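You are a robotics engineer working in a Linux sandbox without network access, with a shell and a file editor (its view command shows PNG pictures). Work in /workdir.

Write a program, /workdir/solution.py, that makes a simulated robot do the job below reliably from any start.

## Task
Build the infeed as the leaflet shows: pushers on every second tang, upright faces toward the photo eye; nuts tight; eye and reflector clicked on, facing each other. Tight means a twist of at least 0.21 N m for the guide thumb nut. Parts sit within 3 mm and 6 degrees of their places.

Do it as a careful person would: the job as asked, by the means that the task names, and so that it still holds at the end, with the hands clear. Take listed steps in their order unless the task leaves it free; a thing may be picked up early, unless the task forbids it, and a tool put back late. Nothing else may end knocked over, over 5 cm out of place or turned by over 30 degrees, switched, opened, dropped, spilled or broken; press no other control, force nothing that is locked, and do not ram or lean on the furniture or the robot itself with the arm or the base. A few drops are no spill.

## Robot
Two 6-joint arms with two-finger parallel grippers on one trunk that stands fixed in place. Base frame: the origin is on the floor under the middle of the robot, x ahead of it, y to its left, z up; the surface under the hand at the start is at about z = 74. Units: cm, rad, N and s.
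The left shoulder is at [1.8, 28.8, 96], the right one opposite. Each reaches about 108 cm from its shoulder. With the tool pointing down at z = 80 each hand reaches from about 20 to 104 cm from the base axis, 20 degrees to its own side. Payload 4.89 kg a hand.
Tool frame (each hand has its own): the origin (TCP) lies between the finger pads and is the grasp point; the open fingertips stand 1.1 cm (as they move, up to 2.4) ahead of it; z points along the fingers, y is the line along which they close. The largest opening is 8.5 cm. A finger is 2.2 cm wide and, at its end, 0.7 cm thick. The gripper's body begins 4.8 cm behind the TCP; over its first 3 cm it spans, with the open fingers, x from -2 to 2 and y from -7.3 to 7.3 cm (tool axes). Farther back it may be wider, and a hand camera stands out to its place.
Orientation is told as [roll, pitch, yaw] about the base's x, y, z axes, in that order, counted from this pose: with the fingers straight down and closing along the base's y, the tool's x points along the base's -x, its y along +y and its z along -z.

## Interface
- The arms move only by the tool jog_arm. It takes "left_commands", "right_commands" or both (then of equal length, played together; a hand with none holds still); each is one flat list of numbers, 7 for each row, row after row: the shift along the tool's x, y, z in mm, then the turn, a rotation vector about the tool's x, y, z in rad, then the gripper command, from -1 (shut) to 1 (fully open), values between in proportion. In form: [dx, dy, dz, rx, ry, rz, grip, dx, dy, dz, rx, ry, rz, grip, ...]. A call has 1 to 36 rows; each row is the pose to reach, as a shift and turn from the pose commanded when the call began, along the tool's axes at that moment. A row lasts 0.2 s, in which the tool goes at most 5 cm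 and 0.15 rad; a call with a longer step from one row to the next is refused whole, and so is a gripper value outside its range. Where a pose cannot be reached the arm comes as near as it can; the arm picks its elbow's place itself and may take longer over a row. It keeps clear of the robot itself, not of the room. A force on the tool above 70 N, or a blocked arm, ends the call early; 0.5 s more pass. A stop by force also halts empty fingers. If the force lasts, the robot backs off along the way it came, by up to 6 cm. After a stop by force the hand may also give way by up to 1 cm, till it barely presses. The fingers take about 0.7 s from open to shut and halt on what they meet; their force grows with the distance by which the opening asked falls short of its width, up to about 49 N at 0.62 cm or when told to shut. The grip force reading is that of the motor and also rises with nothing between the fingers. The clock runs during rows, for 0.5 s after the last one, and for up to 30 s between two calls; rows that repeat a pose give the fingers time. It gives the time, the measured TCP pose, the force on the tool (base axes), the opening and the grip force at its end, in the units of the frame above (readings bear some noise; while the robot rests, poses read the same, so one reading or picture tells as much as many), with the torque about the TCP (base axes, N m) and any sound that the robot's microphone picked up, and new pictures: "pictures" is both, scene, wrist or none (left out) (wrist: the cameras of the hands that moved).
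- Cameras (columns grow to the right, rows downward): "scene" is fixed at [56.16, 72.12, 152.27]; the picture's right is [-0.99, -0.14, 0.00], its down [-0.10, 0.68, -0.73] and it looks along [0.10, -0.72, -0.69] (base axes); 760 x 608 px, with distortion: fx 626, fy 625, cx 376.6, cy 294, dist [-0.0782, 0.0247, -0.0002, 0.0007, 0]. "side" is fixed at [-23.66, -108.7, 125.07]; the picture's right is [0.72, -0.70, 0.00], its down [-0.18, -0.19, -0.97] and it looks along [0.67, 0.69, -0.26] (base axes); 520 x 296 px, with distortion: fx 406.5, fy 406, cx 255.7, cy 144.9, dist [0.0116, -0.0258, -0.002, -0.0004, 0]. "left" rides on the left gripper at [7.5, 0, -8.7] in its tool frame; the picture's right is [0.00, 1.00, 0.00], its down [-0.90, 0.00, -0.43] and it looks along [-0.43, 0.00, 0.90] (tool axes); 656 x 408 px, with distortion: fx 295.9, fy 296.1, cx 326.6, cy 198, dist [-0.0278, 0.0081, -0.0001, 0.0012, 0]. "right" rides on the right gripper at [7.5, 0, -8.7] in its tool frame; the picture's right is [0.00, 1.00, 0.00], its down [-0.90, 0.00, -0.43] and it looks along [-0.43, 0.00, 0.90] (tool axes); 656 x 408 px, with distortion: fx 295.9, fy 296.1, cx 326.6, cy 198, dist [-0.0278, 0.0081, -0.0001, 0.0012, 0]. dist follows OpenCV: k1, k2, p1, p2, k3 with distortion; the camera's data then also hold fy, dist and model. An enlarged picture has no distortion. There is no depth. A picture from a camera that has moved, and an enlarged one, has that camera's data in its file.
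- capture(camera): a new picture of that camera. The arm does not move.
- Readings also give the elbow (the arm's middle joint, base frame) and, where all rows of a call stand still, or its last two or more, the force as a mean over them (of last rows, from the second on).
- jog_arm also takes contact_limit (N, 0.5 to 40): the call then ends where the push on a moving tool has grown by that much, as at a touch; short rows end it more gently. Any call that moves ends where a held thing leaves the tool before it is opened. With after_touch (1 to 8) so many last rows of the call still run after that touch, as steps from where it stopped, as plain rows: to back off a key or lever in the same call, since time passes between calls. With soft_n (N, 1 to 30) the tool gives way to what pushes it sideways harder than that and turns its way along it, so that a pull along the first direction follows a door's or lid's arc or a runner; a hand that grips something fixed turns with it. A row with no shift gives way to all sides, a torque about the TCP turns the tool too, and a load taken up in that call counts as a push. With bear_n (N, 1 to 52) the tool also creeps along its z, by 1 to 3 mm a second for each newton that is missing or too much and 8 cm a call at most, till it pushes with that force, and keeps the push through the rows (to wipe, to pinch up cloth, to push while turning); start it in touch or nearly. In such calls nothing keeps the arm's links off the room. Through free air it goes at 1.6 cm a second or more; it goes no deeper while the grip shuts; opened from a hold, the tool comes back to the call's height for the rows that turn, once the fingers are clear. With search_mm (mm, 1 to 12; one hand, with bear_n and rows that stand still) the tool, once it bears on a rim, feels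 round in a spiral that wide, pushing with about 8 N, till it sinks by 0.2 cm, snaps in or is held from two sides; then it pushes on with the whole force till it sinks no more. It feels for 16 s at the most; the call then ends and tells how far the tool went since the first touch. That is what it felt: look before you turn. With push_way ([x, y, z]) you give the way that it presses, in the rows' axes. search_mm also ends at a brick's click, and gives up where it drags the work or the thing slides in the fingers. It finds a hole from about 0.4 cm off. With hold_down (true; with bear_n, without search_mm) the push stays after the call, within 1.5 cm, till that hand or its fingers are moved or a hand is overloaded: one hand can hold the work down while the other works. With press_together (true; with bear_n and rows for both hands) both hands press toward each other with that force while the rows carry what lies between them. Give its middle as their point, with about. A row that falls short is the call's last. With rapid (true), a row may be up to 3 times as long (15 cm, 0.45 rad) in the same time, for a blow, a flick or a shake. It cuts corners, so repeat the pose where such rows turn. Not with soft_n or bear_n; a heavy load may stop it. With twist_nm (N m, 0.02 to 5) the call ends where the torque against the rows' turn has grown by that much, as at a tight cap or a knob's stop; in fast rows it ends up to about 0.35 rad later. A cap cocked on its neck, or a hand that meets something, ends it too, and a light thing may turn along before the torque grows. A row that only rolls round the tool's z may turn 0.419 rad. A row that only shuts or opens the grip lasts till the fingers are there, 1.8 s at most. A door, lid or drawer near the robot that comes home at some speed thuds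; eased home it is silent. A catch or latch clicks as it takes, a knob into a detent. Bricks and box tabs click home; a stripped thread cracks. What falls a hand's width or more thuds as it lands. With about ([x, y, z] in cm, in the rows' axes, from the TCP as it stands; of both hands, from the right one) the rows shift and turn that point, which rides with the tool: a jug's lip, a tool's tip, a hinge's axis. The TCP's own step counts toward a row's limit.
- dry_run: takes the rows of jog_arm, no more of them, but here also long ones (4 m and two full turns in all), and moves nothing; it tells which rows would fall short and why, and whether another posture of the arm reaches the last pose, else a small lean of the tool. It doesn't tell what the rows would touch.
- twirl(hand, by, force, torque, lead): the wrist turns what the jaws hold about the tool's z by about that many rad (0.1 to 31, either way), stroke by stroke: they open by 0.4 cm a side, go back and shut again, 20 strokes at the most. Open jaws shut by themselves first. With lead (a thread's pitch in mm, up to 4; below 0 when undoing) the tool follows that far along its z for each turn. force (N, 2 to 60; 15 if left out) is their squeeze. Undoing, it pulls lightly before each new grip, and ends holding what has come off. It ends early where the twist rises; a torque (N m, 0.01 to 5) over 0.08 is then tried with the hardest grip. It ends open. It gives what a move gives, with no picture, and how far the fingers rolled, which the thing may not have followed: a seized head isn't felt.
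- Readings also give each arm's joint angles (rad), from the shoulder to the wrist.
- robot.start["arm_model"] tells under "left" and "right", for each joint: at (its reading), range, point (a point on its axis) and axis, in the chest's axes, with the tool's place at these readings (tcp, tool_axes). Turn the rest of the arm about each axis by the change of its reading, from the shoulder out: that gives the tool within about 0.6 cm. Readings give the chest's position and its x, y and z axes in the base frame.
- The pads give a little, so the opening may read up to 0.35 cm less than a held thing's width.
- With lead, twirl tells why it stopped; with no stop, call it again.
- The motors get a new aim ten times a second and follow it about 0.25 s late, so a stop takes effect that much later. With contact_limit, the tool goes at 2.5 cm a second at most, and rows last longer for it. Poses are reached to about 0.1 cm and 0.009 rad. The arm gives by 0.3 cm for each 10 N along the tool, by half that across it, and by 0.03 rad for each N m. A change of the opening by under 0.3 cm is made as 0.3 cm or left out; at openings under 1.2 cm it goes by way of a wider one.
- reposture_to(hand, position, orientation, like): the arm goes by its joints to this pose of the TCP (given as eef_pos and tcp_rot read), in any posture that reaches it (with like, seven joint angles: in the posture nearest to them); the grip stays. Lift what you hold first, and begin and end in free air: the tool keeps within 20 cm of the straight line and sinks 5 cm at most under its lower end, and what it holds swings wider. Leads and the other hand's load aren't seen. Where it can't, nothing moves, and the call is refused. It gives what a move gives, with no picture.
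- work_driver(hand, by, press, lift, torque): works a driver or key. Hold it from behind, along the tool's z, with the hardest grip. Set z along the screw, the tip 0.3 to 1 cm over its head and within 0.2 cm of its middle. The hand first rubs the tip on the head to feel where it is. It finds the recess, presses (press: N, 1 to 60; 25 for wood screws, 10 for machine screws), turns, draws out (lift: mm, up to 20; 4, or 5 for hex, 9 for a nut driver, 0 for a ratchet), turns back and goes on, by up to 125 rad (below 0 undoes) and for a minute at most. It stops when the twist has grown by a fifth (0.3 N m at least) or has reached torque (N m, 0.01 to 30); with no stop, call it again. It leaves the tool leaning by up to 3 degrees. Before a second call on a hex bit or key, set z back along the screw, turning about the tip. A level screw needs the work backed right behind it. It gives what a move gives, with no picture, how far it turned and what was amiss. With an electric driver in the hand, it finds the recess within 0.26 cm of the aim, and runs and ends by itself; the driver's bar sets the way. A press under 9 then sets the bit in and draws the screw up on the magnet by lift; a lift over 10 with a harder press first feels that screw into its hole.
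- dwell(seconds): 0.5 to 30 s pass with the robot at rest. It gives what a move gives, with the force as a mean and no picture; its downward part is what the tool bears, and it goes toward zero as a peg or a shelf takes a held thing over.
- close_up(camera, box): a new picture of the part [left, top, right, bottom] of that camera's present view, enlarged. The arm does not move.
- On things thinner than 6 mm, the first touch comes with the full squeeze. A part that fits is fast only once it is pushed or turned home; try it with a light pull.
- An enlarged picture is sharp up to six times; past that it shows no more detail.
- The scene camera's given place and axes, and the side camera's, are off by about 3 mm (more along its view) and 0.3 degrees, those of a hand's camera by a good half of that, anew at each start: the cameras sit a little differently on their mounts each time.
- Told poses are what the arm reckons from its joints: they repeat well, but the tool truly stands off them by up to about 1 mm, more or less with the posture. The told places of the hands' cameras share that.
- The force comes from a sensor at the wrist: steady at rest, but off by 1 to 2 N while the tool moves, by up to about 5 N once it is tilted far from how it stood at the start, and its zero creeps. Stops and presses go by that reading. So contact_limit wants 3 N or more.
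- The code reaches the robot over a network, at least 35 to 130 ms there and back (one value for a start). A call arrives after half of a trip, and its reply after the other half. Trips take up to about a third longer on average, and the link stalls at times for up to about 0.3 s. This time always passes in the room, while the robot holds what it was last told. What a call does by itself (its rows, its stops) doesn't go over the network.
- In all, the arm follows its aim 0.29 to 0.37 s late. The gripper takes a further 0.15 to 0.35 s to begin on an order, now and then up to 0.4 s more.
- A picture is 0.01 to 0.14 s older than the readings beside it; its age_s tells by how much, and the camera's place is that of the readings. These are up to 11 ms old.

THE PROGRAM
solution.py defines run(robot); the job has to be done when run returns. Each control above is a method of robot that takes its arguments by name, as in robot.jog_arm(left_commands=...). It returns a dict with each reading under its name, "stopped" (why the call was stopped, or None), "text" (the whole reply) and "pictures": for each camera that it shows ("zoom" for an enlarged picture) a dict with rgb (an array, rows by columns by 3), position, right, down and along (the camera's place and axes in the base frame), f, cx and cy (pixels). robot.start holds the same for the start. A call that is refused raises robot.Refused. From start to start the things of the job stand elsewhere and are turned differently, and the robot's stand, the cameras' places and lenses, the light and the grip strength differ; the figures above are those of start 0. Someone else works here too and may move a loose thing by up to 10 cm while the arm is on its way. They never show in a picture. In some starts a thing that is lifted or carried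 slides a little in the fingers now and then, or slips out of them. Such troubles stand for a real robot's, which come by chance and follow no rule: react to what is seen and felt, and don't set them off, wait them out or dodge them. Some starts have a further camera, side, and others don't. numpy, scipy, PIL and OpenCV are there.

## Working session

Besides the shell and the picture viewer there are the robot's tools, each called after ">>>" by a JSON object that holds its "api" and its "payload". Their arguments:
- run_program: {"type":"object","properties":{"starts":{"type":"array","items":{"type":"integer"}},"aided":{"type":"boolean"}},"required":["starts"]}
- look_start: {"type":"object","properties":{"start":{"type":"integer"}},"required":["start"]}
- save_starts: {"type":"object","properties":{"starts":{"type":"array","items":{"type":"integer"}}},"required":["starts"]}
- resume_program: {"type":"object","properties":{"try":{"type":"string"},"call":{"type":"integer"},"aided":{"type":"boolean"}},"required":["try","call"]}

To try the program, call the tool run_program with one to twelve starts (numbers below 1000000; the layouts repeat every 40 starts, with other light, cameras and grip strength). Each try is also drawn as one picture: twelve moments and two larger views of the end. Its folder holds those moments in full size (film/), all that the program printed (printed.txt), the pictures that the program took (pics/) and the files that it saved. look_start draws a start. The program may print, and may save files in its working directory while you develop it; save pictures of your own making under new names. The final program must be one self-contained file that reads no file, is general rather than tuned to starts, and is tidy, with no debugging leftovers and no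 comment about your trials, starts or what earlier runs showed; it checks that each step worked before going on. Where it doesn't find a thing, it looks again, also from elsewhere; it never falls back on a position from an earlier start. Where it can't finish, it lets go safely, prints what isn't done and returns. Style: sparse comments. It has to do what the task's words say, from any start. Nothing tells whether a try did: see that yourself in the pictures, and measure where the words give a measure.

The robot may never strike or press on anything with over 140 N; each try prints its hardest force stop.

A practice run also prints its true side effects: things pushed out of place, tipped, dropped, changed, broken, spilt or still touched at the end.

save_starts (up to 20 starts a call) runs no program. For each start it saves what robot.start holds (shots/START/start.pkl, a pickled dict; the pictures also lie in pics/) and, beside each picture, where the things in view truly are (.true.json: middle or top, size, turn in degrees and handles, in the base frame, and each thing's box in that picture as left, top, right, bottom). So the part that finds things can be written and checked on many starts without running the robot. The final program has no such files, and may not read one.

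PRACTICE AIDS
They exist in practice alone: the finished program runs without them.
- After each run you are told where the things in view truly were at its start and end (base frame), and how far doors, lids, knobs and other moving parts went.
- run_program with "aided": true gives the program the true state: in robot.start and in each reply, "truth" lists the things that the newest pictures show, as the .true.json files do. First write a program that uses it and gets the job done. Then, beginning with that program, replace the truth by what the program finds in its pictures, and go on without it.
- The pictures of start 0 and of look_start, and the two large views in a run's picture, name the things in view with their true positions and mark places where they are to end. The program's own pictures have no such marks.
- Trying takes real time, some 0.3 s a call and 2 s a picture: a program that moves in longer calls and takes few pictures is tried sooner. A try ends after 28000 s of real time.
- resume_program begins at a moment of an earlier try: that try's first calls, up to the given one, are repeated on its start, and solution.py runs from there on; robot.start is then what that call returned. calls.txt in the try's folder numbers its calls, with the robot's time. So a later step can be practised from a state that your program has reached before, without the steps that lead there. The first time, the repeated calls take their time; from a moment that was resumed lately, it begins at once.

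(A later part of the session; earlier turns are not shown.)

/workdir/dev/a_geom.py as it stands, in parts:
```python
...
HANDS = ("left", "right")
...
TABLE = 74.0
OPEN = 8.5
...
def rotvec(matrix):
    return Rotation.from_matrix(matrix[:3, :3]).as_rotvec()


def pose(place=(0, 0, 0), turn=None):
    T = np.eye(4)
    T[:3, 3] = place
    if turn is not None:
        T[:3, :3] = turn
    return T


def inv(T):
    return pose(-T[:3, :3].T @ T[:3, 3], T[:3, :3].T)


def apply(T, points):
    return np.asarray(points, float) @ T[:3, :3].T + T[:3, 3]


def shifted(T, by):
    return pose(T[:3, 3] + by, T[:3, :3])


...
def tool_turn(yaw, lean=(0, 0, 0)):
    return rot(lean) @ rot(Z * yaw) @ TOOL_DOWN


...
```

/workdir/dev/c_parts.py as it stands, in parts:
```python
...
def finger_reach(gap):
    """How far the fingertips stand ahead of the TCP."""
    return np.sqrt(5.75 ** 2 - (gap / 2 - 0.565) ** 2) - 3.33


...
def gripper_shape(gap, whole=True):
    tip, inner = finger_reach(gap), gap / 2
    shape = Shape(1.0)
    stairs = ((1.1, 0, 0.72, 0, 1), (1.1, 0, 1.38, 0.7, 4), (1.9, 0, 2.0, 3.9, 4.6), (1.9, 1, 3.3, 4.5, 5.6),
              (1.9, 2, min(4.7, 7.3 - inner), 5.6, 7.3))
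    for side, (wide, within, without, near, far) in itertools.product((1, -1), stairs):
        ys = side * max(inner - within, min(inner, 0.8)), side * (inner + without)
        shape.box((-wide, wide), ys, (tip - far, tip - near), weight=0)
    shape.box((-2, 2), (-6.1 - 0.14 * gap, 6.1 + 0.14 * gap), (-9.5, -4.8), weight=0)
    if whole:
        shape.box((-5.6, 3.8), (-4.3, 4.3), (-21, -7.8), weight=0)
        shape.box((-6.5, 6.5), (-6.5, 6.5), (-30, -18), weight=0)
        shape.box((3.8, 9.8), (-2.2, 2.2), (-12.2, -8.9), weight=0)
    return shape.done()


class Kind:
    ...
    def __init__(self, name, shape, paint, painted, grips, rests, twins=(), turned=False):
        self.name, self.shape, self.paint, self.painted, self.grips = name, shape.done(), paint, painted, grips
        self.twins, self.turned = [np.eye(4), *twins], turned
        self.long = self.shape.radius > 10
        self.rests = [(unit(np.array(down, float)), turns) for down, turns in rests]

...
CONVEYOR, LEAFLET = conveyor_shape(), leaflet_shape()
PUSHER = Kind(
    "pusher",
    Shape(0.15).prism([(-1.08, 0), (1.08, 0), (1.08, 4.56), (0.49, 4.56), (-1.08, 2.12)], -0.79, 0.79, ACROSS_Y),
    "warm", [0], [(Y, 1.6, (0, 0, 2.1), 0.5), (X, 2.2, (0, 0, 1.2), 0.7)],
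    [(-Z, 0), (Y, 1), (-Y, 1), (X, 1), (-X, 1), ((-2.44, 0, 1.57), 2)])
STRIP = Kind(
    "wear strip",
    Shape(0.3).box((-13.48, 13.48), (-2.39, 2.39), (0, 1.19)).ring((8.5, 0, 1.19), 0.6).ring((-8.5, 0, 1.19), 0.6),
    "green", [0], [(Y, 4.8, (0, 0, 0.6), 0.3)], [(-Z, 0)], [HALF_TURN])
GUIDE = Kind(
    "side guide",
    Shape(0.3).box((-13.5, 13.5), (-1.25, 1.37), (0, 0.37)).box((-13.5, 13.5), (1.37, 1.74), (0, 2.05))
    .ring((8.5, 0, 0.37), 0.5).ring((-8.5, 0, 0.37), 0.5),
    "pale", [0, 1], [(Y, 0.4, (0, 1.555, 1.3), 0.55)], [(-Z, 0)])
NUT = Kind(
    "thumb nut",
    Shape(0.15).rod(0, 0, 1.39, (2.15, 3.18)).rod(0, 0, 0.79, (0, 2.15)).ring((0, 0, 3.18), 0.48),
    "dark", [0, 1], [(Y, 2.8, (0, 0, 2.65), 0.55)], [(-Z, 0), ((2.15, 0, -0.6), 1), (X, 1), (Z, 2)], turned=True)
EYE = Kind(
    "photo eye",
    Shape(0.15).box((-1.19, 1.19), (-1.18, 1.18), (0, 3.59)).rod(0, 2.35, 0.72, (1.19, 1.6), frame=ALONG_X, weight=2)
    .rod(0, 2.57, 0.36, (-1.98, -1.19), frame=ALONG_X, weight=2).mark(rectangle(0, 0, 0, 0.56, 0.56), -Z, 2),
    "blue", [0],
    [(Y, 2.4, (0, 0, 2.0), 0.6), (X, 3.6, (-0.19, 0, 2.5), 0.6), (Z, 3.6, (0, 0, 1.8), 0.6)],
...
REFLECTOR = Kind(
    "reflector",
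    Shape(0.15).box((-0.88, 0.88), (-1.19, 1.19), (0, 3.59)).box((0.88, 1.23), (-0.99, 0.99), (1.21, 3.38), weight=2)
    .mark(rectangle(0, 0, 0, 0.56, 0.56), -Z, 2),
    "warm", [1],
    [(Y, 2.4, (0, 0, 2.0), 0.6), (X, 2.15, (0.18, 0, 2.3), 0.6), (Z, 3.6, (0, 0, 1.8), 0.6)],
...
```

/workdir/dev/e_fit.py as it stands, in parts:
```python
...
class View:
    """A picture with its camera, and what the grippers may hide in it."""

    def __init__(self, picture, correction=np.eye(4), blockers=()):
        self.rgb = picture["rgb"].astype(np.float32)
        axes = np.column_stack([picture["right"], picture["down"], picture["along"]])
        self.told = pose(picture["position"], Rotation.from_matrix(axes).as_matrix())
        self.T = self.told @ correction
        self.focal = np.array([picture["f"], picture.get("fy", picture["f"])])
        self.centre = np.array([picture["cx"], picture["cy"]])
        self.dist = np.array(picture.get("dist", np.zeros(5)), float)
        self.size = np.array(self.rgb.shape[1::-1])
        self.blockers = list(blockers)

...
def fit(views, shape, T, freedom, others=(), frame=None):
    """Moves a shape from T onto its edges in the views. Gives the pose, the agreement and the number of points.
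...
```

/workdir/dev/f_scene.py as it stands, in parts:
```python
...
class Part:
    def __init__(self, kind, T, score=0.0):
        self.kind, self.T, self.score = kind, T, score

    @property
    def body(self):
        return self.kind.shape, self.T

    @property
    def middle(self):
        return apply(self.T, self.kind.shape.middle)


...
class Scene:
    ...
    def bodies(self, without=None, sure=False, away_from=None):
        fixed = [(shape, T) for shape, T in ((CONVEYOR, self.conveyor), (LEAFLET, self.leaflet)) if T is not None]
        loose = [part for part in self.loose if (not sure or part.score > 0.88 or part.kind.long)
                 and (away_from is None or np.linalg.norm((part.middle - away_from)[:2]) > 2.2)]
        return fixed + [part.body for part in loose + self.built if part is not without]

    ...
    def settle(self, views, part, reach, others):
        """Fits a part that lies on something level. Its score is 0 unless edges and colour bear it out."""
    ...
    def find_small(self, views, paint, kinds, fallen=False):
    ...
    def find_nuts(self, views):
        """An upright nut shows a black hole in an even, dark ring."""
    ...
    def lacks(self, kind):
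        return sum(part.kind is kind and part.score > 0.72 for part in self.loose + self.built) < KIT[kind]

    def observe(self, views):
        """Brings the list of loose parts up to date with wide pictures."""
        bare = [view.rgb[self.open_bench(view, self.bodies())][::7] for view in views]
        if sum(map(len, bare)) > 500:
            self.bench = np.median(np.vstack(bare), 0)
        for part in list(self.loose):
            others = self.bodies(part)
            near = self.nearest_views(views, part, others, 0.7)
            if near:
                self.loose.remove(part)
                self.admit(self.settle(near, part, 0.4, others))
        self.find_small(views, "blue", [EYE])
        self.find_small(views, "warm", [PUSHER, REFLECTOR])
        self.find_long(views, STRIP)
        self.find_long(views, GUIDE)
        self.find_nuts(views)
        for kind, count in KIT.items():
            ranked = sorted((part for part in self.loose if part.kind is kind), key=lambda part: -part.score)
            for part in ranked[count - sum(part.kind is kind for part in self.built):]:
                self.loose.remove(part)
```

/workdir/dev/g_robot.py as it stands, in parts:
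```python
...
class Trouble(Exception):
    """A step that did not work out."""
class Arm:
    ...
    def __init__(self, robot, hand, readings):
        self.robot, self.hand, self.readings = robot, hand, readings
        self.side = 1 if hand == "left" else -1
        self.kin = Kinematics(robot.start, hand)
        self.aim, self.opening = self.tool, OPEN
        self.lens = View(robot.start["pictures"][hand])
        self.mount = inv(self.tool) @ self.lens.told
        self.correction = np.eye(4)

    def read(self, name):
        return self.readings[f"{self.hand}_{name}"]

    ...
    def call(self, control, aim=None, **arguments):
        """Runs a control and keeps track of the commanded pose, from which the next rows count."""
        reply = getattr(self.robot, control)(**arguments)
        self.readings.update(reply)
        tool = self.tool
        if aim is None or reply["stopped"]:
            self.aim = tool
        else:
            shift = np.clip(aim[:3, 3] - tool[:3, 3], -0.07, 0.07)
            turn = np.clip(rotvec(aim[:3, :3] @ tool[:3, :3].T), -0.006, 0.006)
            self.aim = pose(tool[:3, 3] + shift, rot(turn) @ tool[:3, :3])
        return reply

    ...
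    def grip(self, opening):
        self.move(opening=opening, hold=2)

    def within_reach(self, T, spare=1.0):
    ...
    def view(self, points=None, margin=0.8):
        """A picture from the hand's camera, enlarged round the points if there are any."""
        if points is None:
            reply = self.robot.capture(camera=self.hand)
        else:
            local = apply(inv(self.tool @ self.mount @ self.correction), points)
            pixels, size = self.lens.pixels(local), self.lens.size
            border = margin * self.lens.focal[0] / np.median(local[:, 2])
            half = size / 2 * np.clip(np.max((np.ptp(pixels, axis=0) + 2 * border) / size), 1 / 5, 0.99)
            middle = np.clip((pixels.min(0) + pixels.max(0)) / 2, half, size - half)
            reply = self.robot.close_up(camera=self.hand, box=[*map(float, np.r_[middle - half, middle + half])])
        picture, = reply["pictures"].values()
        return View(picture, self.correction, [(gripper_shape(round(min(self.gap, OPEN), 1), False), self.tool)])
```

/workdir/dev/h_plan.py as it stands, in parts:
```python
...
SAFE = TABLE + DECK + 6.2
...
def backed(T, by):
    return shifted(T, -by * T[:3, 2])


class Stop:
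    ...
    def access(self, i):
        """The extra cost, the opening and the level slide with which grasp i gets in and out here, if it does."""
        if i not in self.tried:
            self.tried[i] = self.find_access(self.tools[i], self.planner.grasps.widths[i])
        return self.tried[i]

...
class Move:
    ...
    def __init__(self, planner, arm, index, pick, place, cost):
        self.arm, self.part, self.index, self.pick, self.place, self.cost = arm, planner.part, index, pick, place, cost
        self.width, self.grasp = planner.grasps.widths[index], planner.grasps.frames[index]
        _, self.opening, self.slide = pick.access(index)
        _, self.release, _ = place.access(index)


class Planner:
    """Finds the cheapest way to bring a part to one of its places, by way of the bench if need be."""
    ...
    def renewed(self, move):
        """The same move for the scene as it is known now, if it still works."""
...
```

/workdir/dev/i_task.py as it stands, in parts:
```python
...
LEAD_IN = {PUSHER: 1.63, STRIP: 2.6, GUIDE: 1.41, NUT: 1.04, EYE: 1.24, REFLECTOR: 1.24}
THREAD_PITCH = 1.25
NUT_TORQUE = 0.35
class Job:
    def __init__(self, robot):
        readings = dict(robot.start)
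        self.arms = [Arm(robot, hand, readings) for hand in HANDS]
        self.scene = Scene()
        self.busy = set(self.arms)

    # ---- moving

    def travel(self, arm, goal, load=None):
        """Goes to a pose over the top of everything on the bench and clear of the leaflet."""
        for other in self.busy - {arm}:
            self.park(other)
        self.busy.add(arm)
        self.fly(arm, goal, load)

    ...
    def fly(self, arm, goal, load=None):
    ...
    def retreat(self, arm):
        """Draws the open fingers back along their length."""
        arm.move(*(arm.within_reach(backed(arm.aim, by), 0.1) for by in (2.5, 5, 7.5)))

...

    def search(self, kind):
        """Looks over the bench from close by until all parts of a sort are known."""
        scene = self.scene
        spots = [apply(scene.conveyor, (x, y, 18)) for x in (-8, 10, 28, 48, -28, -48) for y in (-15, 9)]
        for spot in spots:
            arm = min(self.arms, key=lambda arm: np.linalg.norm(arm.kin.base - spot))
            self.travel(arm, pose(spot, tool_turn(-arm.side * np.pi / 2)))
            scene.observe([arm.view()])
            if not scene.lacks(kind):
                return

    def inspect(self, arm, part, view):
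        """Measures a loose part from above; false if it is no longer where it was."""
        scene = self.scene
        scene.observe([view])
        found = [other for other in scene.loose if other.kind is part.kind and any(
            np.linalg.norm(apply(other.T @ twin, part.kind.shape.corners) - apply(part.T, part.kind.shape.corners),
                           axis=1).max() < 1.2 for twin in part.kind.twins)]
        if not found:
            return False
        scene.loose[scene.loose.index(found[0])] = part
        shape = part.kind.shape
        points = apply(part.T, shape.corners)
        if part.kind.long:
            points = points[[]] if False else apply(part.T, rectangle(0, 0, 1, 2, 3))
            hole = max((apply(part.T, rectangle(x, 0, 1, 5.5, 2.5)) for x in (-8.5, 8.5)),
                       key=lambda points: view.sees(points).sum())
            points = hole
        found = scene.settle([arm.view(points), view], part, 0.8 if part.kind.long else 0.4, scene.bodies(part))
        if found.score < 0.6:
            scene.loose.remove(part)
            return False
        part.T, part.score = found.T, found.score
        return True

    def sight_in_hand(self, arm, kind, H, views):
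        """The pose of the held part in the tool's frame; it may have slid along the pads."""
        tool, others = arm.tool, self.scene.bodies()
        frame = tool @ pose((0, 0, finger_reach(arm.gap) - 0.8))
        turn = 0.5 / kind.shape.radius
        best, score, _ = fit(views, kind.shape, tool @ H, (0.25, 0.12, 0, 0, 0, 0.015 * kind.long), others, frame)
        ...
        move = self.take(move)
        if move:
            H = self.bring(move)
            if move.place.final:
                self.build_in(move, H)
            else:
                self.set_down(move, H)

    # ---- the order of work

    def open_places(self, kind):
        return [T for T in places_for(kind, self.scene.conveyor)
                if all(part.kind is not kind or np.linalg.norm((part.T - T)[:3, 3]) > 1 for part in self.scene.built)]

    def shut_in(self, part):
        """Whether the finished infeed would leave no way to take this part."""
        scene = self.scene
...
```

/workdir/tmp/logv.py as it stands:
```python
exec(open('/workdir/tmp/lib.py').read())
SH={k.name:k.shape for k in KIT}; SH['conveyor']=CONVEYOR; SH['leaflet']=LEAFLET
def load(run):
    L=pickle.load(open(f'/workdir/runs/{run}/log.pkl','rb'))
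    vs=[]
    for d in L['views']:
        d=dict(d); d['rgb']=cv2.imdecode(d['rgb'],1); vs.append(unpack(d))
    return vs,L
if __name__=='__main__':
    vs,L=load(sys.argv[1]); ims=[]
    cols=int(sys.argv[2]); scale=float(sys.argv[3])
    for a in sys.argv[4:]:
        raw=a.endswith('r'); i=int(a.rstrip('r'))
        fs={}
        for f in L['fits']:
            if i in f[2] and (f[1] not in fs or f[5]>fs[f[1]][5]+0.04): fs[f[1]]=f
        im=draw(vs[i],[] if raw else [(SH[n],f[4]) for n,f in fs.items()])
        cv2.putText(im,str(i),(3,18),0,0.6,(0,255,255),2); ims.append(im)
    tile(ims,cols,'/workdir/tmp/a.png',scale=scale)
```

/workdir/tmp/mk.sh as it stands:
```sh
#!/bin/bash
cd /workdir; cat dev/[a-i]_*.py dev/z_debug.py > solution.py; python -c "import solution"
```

View /workdir/tmp/a.png

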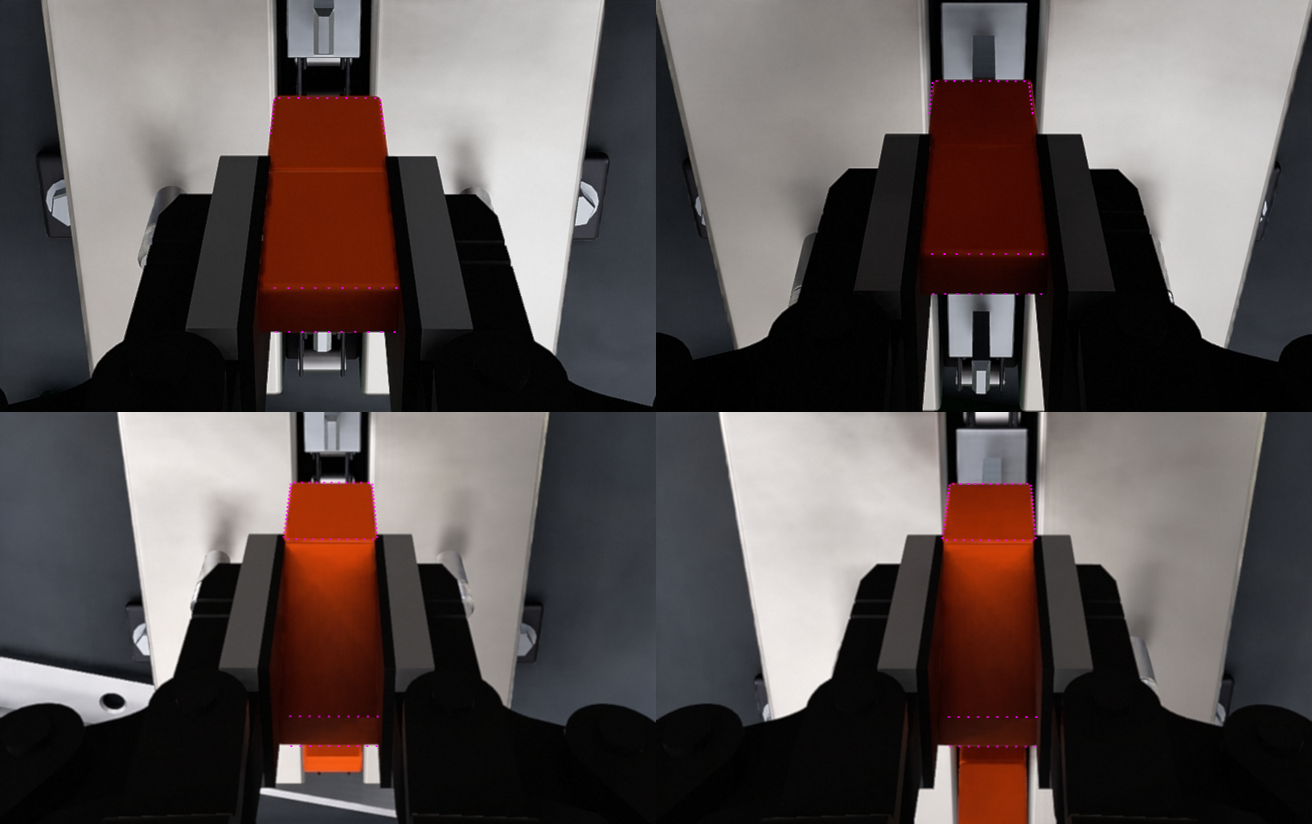

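```bash
cd /workdir && cat > tmp/t1.py <<'EOF'
exec(open('/workdir/tmp/logv.py').read().split("if __name__")[0])
vs,L=load('010_start0')
st=list(L['states'].values())[0]
for v in vs:
    if v.dist.any() or v.id in (21,23,25):
        m=st['mount'][HANDS.index(v.hand)]
        D=inv(v.blockers[0][1])@v.told@inv(m)
        print(v.id,v.hand,D[:3,3],np.degrees(rotvec(D)), 'zoom' if not v.dist.any() else '')
print(st['mount'],st['corr'])
EOF
python tmp/t1.py; ls runs/010_start0/pics | head -5; cat runs/010_start0/pics/$(ls runs/010_start0/pics | grep json | sed -n 22p)
```

```text
0 left [ 0.04 -0.05  0.02] [0.09 0.1  0.03] 
1 left [ 0.05 -0.02  0.  ] [ 0.04  0.02 -0.09] 
2 left [0.03 0.   0.01] [ 0.02  0.04 -0.06] 
3 right [-0.01 -0.02 -0.02] [ 0.09 -0.15  0.  ] 
4 right [-0.01 -0.   -0.03] [ 0.05 -0.24  0.02] 
5 right [-0.01 -0.03 -0.01] [ 0.04 -0.24  0.01] 
6 right [-0.01 -0.03 -0.01] [ 0.08 -0.13  0.02] 
9 right [-0.02 -0.01  0.  ] [ 0.05 -0.08  0.01] 
12 left [-0.01  0.05  0.  ] [0.04 0.01 0.01] 
15 left [ 0.02 -0.03 -0.02] [ 0.12 -0.06  0.03] 
18 left [ 0.04 -0.03 -0.  ] [ 0.03  0.11 -0.13] 
20 left [ 0.02 -0.03 -0.03] [ 0.05 -0.08 -0.  ] 
21 left [ 0.02 -0.03 -0.03] [ 0.05 -0.08  0.02] zoom
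22 left [ 0.01  0.01 -0.02] [ 0.06 -0.1  -0.01] 
23 left [-0.    0.01 -0.02] [ 0.05 -0.09 -0.01] zoom
24 left [-0.   -0.04 -0.02] [ 0.07 -0.09 -0.05] 
25 left [-0.   -0.04 -0.03] [ 0.08 -0.09 -0.05] zoom
26 left [ 0.04  0.   -0.  ] [-0.01  0.09 -0.09] 
28 left [ 0.03 -0.01  0.01] [ 0.09 -0.09 -0.06] 
30 left [ 0.02 -0.01 -0.04] [-0.03 -0.09 -0.06] 
32 left [ 0.04 -0.03 -0.01] [-0.01 -0.07 -0.05] 
34 left [ 0.04 -0.04  0.01] [ 0.12 -0.04 -0.08] 
36 left [ 0.02 -0.   -0.02] [ 0.04 -0.09 -0.04] 
38 left [ 0.04 -0.02  0.01] [ 0.05 -0.15  0.01] 
40 left [-0.   -0.03 -0.01] [ 0.02 -0.14 -0.  ] 
42 right [-0.04 -0.01 -0.02] [ 0.02 -0.11  0.05] 
44 right [-0.01 -0.04  0.02] [ 0.07 -0.05  0.05] 
46 right [-0.03 -0.03 -0.02] [ 0.07 -0.04  0.02] 
48 right [-0.02 -0.04  0.  ] [ 0.08 -0.04  0.  ] 
50 right [-0.02 -0.01 -0.02] [ 0.03 -0.04  0.09] 
52 right [-0.02 -0.03 -0.05] [ 0.04 -0.08  0.1 ] 
53 right [-0.02 -0.02 -0.  ] [ 0.05 -0.09  0.  ] 
54 right [-0.02  0.01 -0.01] [ 0.04 -0.1   0.02] 
55 left [ 0.02  0.02 -0.03] [-0.01 -0.06 -0.1 ] 
[array([[ 0.  , -0.9 , -0.43,  7.51],
       [ 1.  ,  0.  ,  0.  ,  0.04],
       [-0.  , -0.43,  0.9 , -8.6 ],
       [ 0.  ,  0.  ,  0.  ,  1.  ]]), array([[ 0.  , -0.9 , -0.43,  7.51],
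       [ 1.  ,  0.  ,  0.  , -0.08],
       [-0.  , -0.43,  0.9 , -8.73],
       [ 0.  ,  0.  ,  0.  ,  1.  ]])] [array([[ 1.  ,  0.  , -0.  , -0.11],
       [-0.  ,  1.  ,  0.  ,  0.33],
       [ 0.  , -0.  ,  1.  ,  0.06],
       [ 0.  ,  0.  ,  0.  ,  1.  ]]), array([[ 1.  , -0.  ,  0.  ,  0.2 ],
       [ 0.  ,  1.  , -0.  , -0.05],
       [-0.  ,  0.  ,  1.  , -0.16],
       [ 0.  ,  0.  ,  0.  ,  1.  ]])]
000_left.json
000_left.png
000_right.json
000_right.png
000_scene.json
{"position": [74.1, -14.89, 102.0], "right": [-1.0, -0.0021, 0.0009], "down": [-0.0016, 0.9023, 0.4311], "along": [-0.0017, 0.4311, -0.9023], "f": 752.6, "cx": 334.2, "cy": 512.3, "age_s": 0.037}
```

```bash
cd /workdir && python - <<'EOF'
s=open('dev/c_parts.py').read()
s=s.replace("""ys = side * max(inner - within, min(inner, 0.8)), side * (inner + without)""","""ys = side * (max(inner - within, min(inner, 0.8)) - 0.2 * (not whole)), side * (inner + without)""")
open('dev/c_parts.py','w').write(s)

s=open('dev/g_robot.py').read()
s=s.replace("""        self.aim, self.opening = self.tool, OPEN
""","""        self.aim = self.tool = self.measured()
        self.opening = OPEN
""")
s=s.replace("""    @property
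    def tool(self):
""","""    def measured(self):
""")
s=s.replace("""        tool = self.tool
        if aim is None""","""        tool = self.tool = self.measured()
        if aim is None""")
s=s.replace("""        picture, = reply["pictures"].values()
        return View(picture, self.correction, [(gripper_shape(round(min(self.gap, OPEN), 1), False), self.tool)])
""","""        picture, = reply["pictures"].values()
        view = View(picture, self.correction)
        self.tool = view.told @ inv(self.mount)
        view.blockers = [(gripper_shape(round(min(self.gap, OPEN), 1), False), self.tool)]
        return view
""")
open('dev/g_robot.py','w').write(s)

s=open('dev/e_fit.py').read()
s=s.replace("def __init__(self, picture, correction=np.eye(4), blockers=()):","def __init__(self, picture, correction=np.eye(4)):").replace("self.blockers = list(blockers)","self.blockers = []")
open('dev/e_fit.py','w').write(s)

s=open('dev/f_scene.py').read()
s=s.replace("""        self.find_nuts(views)
        for kind, count""","""        self.find_nuts(views)
        for paint, kinds in (("blue", [EYE]), ("warm", [PUSHER, REFLECTOR]), ("black", [NUT])) if fallen else ():
            if any(map(self.lacks, kinds)):
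                self.find_small(views, paint, list(filter(self.lacks, kinds)), True)
        for kind, count""").replace("def observe(self, views):","def observe(self, views, fallen=False):")
open('dev/f_scene.py','w').write(s)

s=open('dev/i_task.py').read()
a=s.index("    def search(self, kind):"); b=s.index("    # ---- the order of work")
new='''    def search(self, kind):
        """Looks over the bench from close by until all parts of a sort are known, first where one was lost."""
        scene = self.scene
        spots = [apply(scene.conveyor, (x, y, 0)) for x in (-8, 10, 28, 48, -28, -48) for y in (-15, 9)]
        if self.lost_at is not None:
            spots.sort(key=lambda spot: np.linalg.norm(spot - self.lost_at))
            spots = [self.lost_at, self.lost_at + 7 * X, self.lost_at - 7 * X] + spots
        views = []
        for spot in spots:
            arm = min(self.arms, key=lambda arm: np.linalg.norm(arm.kin.base - spot) - 8 * (arm in self.busy))
            arm.opening = OPEN
            self.travel(arm, pose((*spot[:2], TABLE + 19), tool_turn(-arm.side * np.pi / 2)))
            views = views[-2:] + [arm.view()]
            scene.observe(views, fallen=True)
            if not scene.lacks(kind):
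                return

    def close_view(self, arm, kind, T):
        return arm.view(None if kind.long else apply(T, kind.shape.corners), 1.2)

    def inspect(self, arm, part):
        """Measures a loose part from above."""
        scene, kind = self.scene, part.kind
        views = [arm.view()]
        if not kind.long:
            views.append(self.close_view(arm, kind, part.T))
        found = scene.settle(views, part, 0.8 if kind.long else 0.5, scene.bodies(part))
        scene.loose.remove(part)
        if found.score < 0.65:
            raise Trouble(f"the {kind.name} is no longer where it was")
        scene.built.append(found)
        scene.observe(views[:1])
        scene.built.remove(found)
        part.T, part.score = found.T, found.score
        scene.loose.append(part)

    def sight_in_hand(self, arm, kind, H):
        """The pose of the held part in the tool's frame; it may have slid along the pads."""
        views, others = [self.close_view(arm, kind, arm.tool @ H)], self.scene.bodies()
        frame = arm.tool @ pose((0, 0, finger_reach(arm.gap) - 0.8))
        turn = 0.5 / kind.shape.radius
        best, score, _ = fit(views, kind.shape, arm.tool @ H, (0.2, 0.1, 0, 0, 0, 0.015 * kind.long), others, frame)
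        for scale in (1, 3):
            freedom = (0.45 * scale, 0.1, 0.45 * scale, 0, turn * scale, 0)
            T, slid_score, _ = fit(views, kind.shape, arm.tool @ H, freedom, others, frame)
            if slid_score > score + 0.1:
                best, score = T, slid_score
            if score > 0.65:
                break
        if score < 0.45:
            raise Trouble(f"the {kind.name} has shifted too far between the fingers")
        return inv(arm.tool) @ best

    def seen_conveyor(self, view, others):
        """The shift that brings the known scene onto a picture; it makes up for the arm's own small errors."""
        scene = self.scene
        others = others + [part.body for part in scene.built + scene.loose]
        seen, score, _ = fit([view], CONVEYOR, scene.conveyor, (0.2, 0.2, 0.1, 0, 0, 0), others)
        return seen @ inv(scene.conveyor) if score > 0.5 else np.eye(4)

    def rise_over_place(self, arm, kind, place):
        """How far a part stands above its place, by sight."""
        view = arm.view()
        place = self.seen_conveyor(view, [(kind.shape, place)]) @ place
        views = [view] if kind.long else [self.close_view(arm, kind, place)]
        T, score, _ = fit(views, kind.shape, place, (0.08, 0.08, LEAD_IN[kind], 0, 0, 0), self.scene.bodies())
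        if score < 0.5:
            raise Trouble(f"the {kind.name} is not seen on its place")
        return T[2, 3] - place[2, 3]

    # ---- handling

    def take(self, move):
        """Looks at the part from close by and grips it. Gives the move as it then stands."""
        arm, part, scene = move.arm, move.part, self.scene
        kind, tool = part.kind, move.pick.tools[move.index]
        arm.opening = OPEN
        self.travel(arm, backed(tool, min((SAFE - tool[2, 3] + 1.5) / -tool[2, 2], 12)))
        self.inspect(arm, part)
        move = Planner(scene, self.arms, part).renewed(move)
        if not move:
            return None
        scene.loose.remove(part)
        tool = move.pick.tools[move.index]
        arm.move(arm.within_reach(backed(tool, 7), 0.1), opening=move.opening, hold=3)
        if arm.move(arm.within_reach(backed(tool, 3.5), 0.1), tool, step=1.0, hold=1, contact_limit=8):
            raise Trouble(f"the fingers met something on the way to the {kind.name}")
        found = scene.settle([self.close_view(arm, kind, part.T)], part, 0.25, scene.bodies())
        if found.score < 0.6:
            raise Trouble(f"the {kind.name} is not between the fingers")
        arm.grip(0)
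        if not max(move.width - 0.45, 0.04) < arm.gap < move.width + 0.3 + move.pick.slack:
            raise Trouble(f"the {kind.name} is not held as it should be")
        error = (inv(arm.tool) @ found.T @ inv(part.T) @ tool)[:3, 3]
        move.H = pose(error * [1, 0, 1]) @ inv(move.grasp)
        return move

    def bring(self, move):
        """Lifts the part and holds it over its place."""
        arm, kind = move.arm, move.part.kind
        clear = [shifted(arm.aim, move.slide * t + up * Z) for t, up in ((0, 0.3), (1, 0.3), (1, 3))]
        if arm.move(*clear, step=1.0, contact_limit=15):
            raise Trouble(f"the {kind.name} did not come up freely")
        self.fly(arm, move.place.held @ move.grasp, (kind.shape, move.H))

    def set_down(self, move, H, held, T, release):
        """Lowers the held part till it stands on the bench."""
        arm, part = move.arm, move.part
        tool = held @ inv(H)
        arm.move(arm.within_reach(shifted(tool, 6 * Z), 0.1))
        if not arm.move(shifted(tool, 1.2 * Z), step=1.0, contact_limit=6):
            arm.move(shifted(tool, -0.6 * Z), step=0.2, contact_limit=4)
        part.T = T
        self.scene.loose.append(part)
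        self.let_go(arm, release)

    def let_go(self, arm, opening):
        arm.grip(opening)
        self.retreat(arm)

    def line_up(self, move, H, height):
        """Holds the part so high over its place, by what the camera sees of both. Gives the tool's pose at the place."""
        arm, kind = move.arm, move.part.kind
        tool = move.place.held @ inv(H)
        for _ in range(3):
            if arm.move(arm.within_reach(shifted(tool, height * Z), 0.1), step=1.0, hold=1, contact_limit=8):
                raise Trouble(f"the {kind.name} met something over its place")
            H = self.sight_in_hand(arm, kind, move.H)
            before, tool = tool, self.seen_conveyor(arm.view(), [(kind.shape, arm.tool @ H)]) @ move.place.held @ inv(H)
            if np.abs(apply(tool @ H, kind.shape.corners) - apply(before @ H, kind.shape.corners)).max() < 0.35:
                break
        arm.move(arm.within_reach(shifted(tool, (height - 0.3) * Z), 0.1), step=0.5, hold=1, contact_limit=8)
        return tool

    def insert(self, move):
        """Lowers the part onto its tang, studs or peg. Gives the tool's pose for the part's place."""
        arm, kind = move.arm, move.part.kind
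        mouth = move.place.T[2, 3] + LEAD_IN[kind] - move.place.held[2, 3]
        for _ in range(3):
            tool = self.line_up(move, self.sight_in_hand(arm, kind, move.H), mouth + 0.7)
            arm.move(shifted(tool, -0.15 * Z * (kind is not STRIP)), step=0.2, contact_limit=8)
            if arm.tool[2, 3] - tool[2, 3] > SEATED[kind]:
                arm.move(hold=10, bear_n=10, search_mm=4, push_way=list(map(float, -arm.tool[2, :3])))
            if arm.tool[2, 3] - tool[2, 3] < SEATED[kind]:
                return tool
            arm.move(arm.within_reach(shifted(arm.aim, (mouth + 1.5) * Z), 0.1), step=1.0, hold=1)
        raise Trouble(f"the {kind.name} does not go onto its place")

    def screw_down(self, arm):
        for _ in range(6):
            reply = arm.call("twirl", hand=arm.hand, by=31, force=20, torque=NUT_TORQUE, lead=THREAD_PITCH)
            if reply["stopped"]:
                break

    def build_in(self, move):
        arm, part, kind = move.arm, move.part, move.part.kind
        tool = self.insert(move)
        print("LEFT", arm.tool[2, 3] - tool[2, 3])
        if kind is NUT:
            self.screw_down(arm)
            print("LEFT", arm.tool[2, 3] - tool[2, 3])
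        elif kind in (EYE, REFLECTOR):
            arm.move(hold=15, bear_n=48, push_way=list(map(float, -arm.tool[2, :3])))
            print("LEFT", arm.tool[2, 3] - tool[2, 3])
        self.let_go(arm, move.release)
        print("RISE", self.rise_over_place(arm, kind, move.place.T))
        part.T = move.place.T
        self.scene.built.append(part)

    def recover(self, move):
        """Puts the part back where it lay if it is still held, and frees the hand."""
        arm, part = move.arm, move.part
        self.lost_at = arm.tool[:3, 3]
        arm.move(hold=3)
        if arm.opening or arm.gap < 0.1 or move.H is None:
            self.let_go(arm, max(arm.opening, arm.gap + 1.0))
            return
        held = shifted(move.pick.held, move.slide)
        self.fly(arm, held @ move.grasp, (part.kind.shape, move.H))
        self.lost_at = held[:3, 3]
        self.set_down(move, move.H, held, shifted(move.pick.T, move.slide), move.opening)

    def carry_out(self, move):
        try:
            move = self.take(move)
            if move:
                self.bring(move)
                if move.place.final:
                    self.build_in(move)
                else:
                    H = self.sight_in_hand(move.arm, move.part.kind, move.H)
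                    self.set_down(move, H, move.place.held, move.place.T, move.release)
        except Trouble as trouble:
            print("Trying again:", trouble)
            self.recover(move)
            self.search(move.part.kind)

'''
s=s[:a]+new+s[b:]
s=s.replace("""THREAD_PITCH =""","""SEATED = {PUSHER: 0.3, STRIP: 0.3, GUIDE: 0.3, NUT: 1.5, EYE: 0.8, REFLECTOR: 0.8}
THREAD_PITCH =""")
s=s.replace("""        self.busy = set(self.arms)
""","""        self.busy = set(self.arms)
        self.lost_at = None
""")
open('dev/i_task.py','w').write(s)
s=open('dev/h_plan.py').read()
s=s.replace("""        _, self.release, _ = place.access(index)
""","""        _, self.release, _ = place.access(index)
        self.H = None
""")
open('dev/h_plan.py','w').write(s)
EOF
tmp/mk.sh
```

```text
(no output)
```

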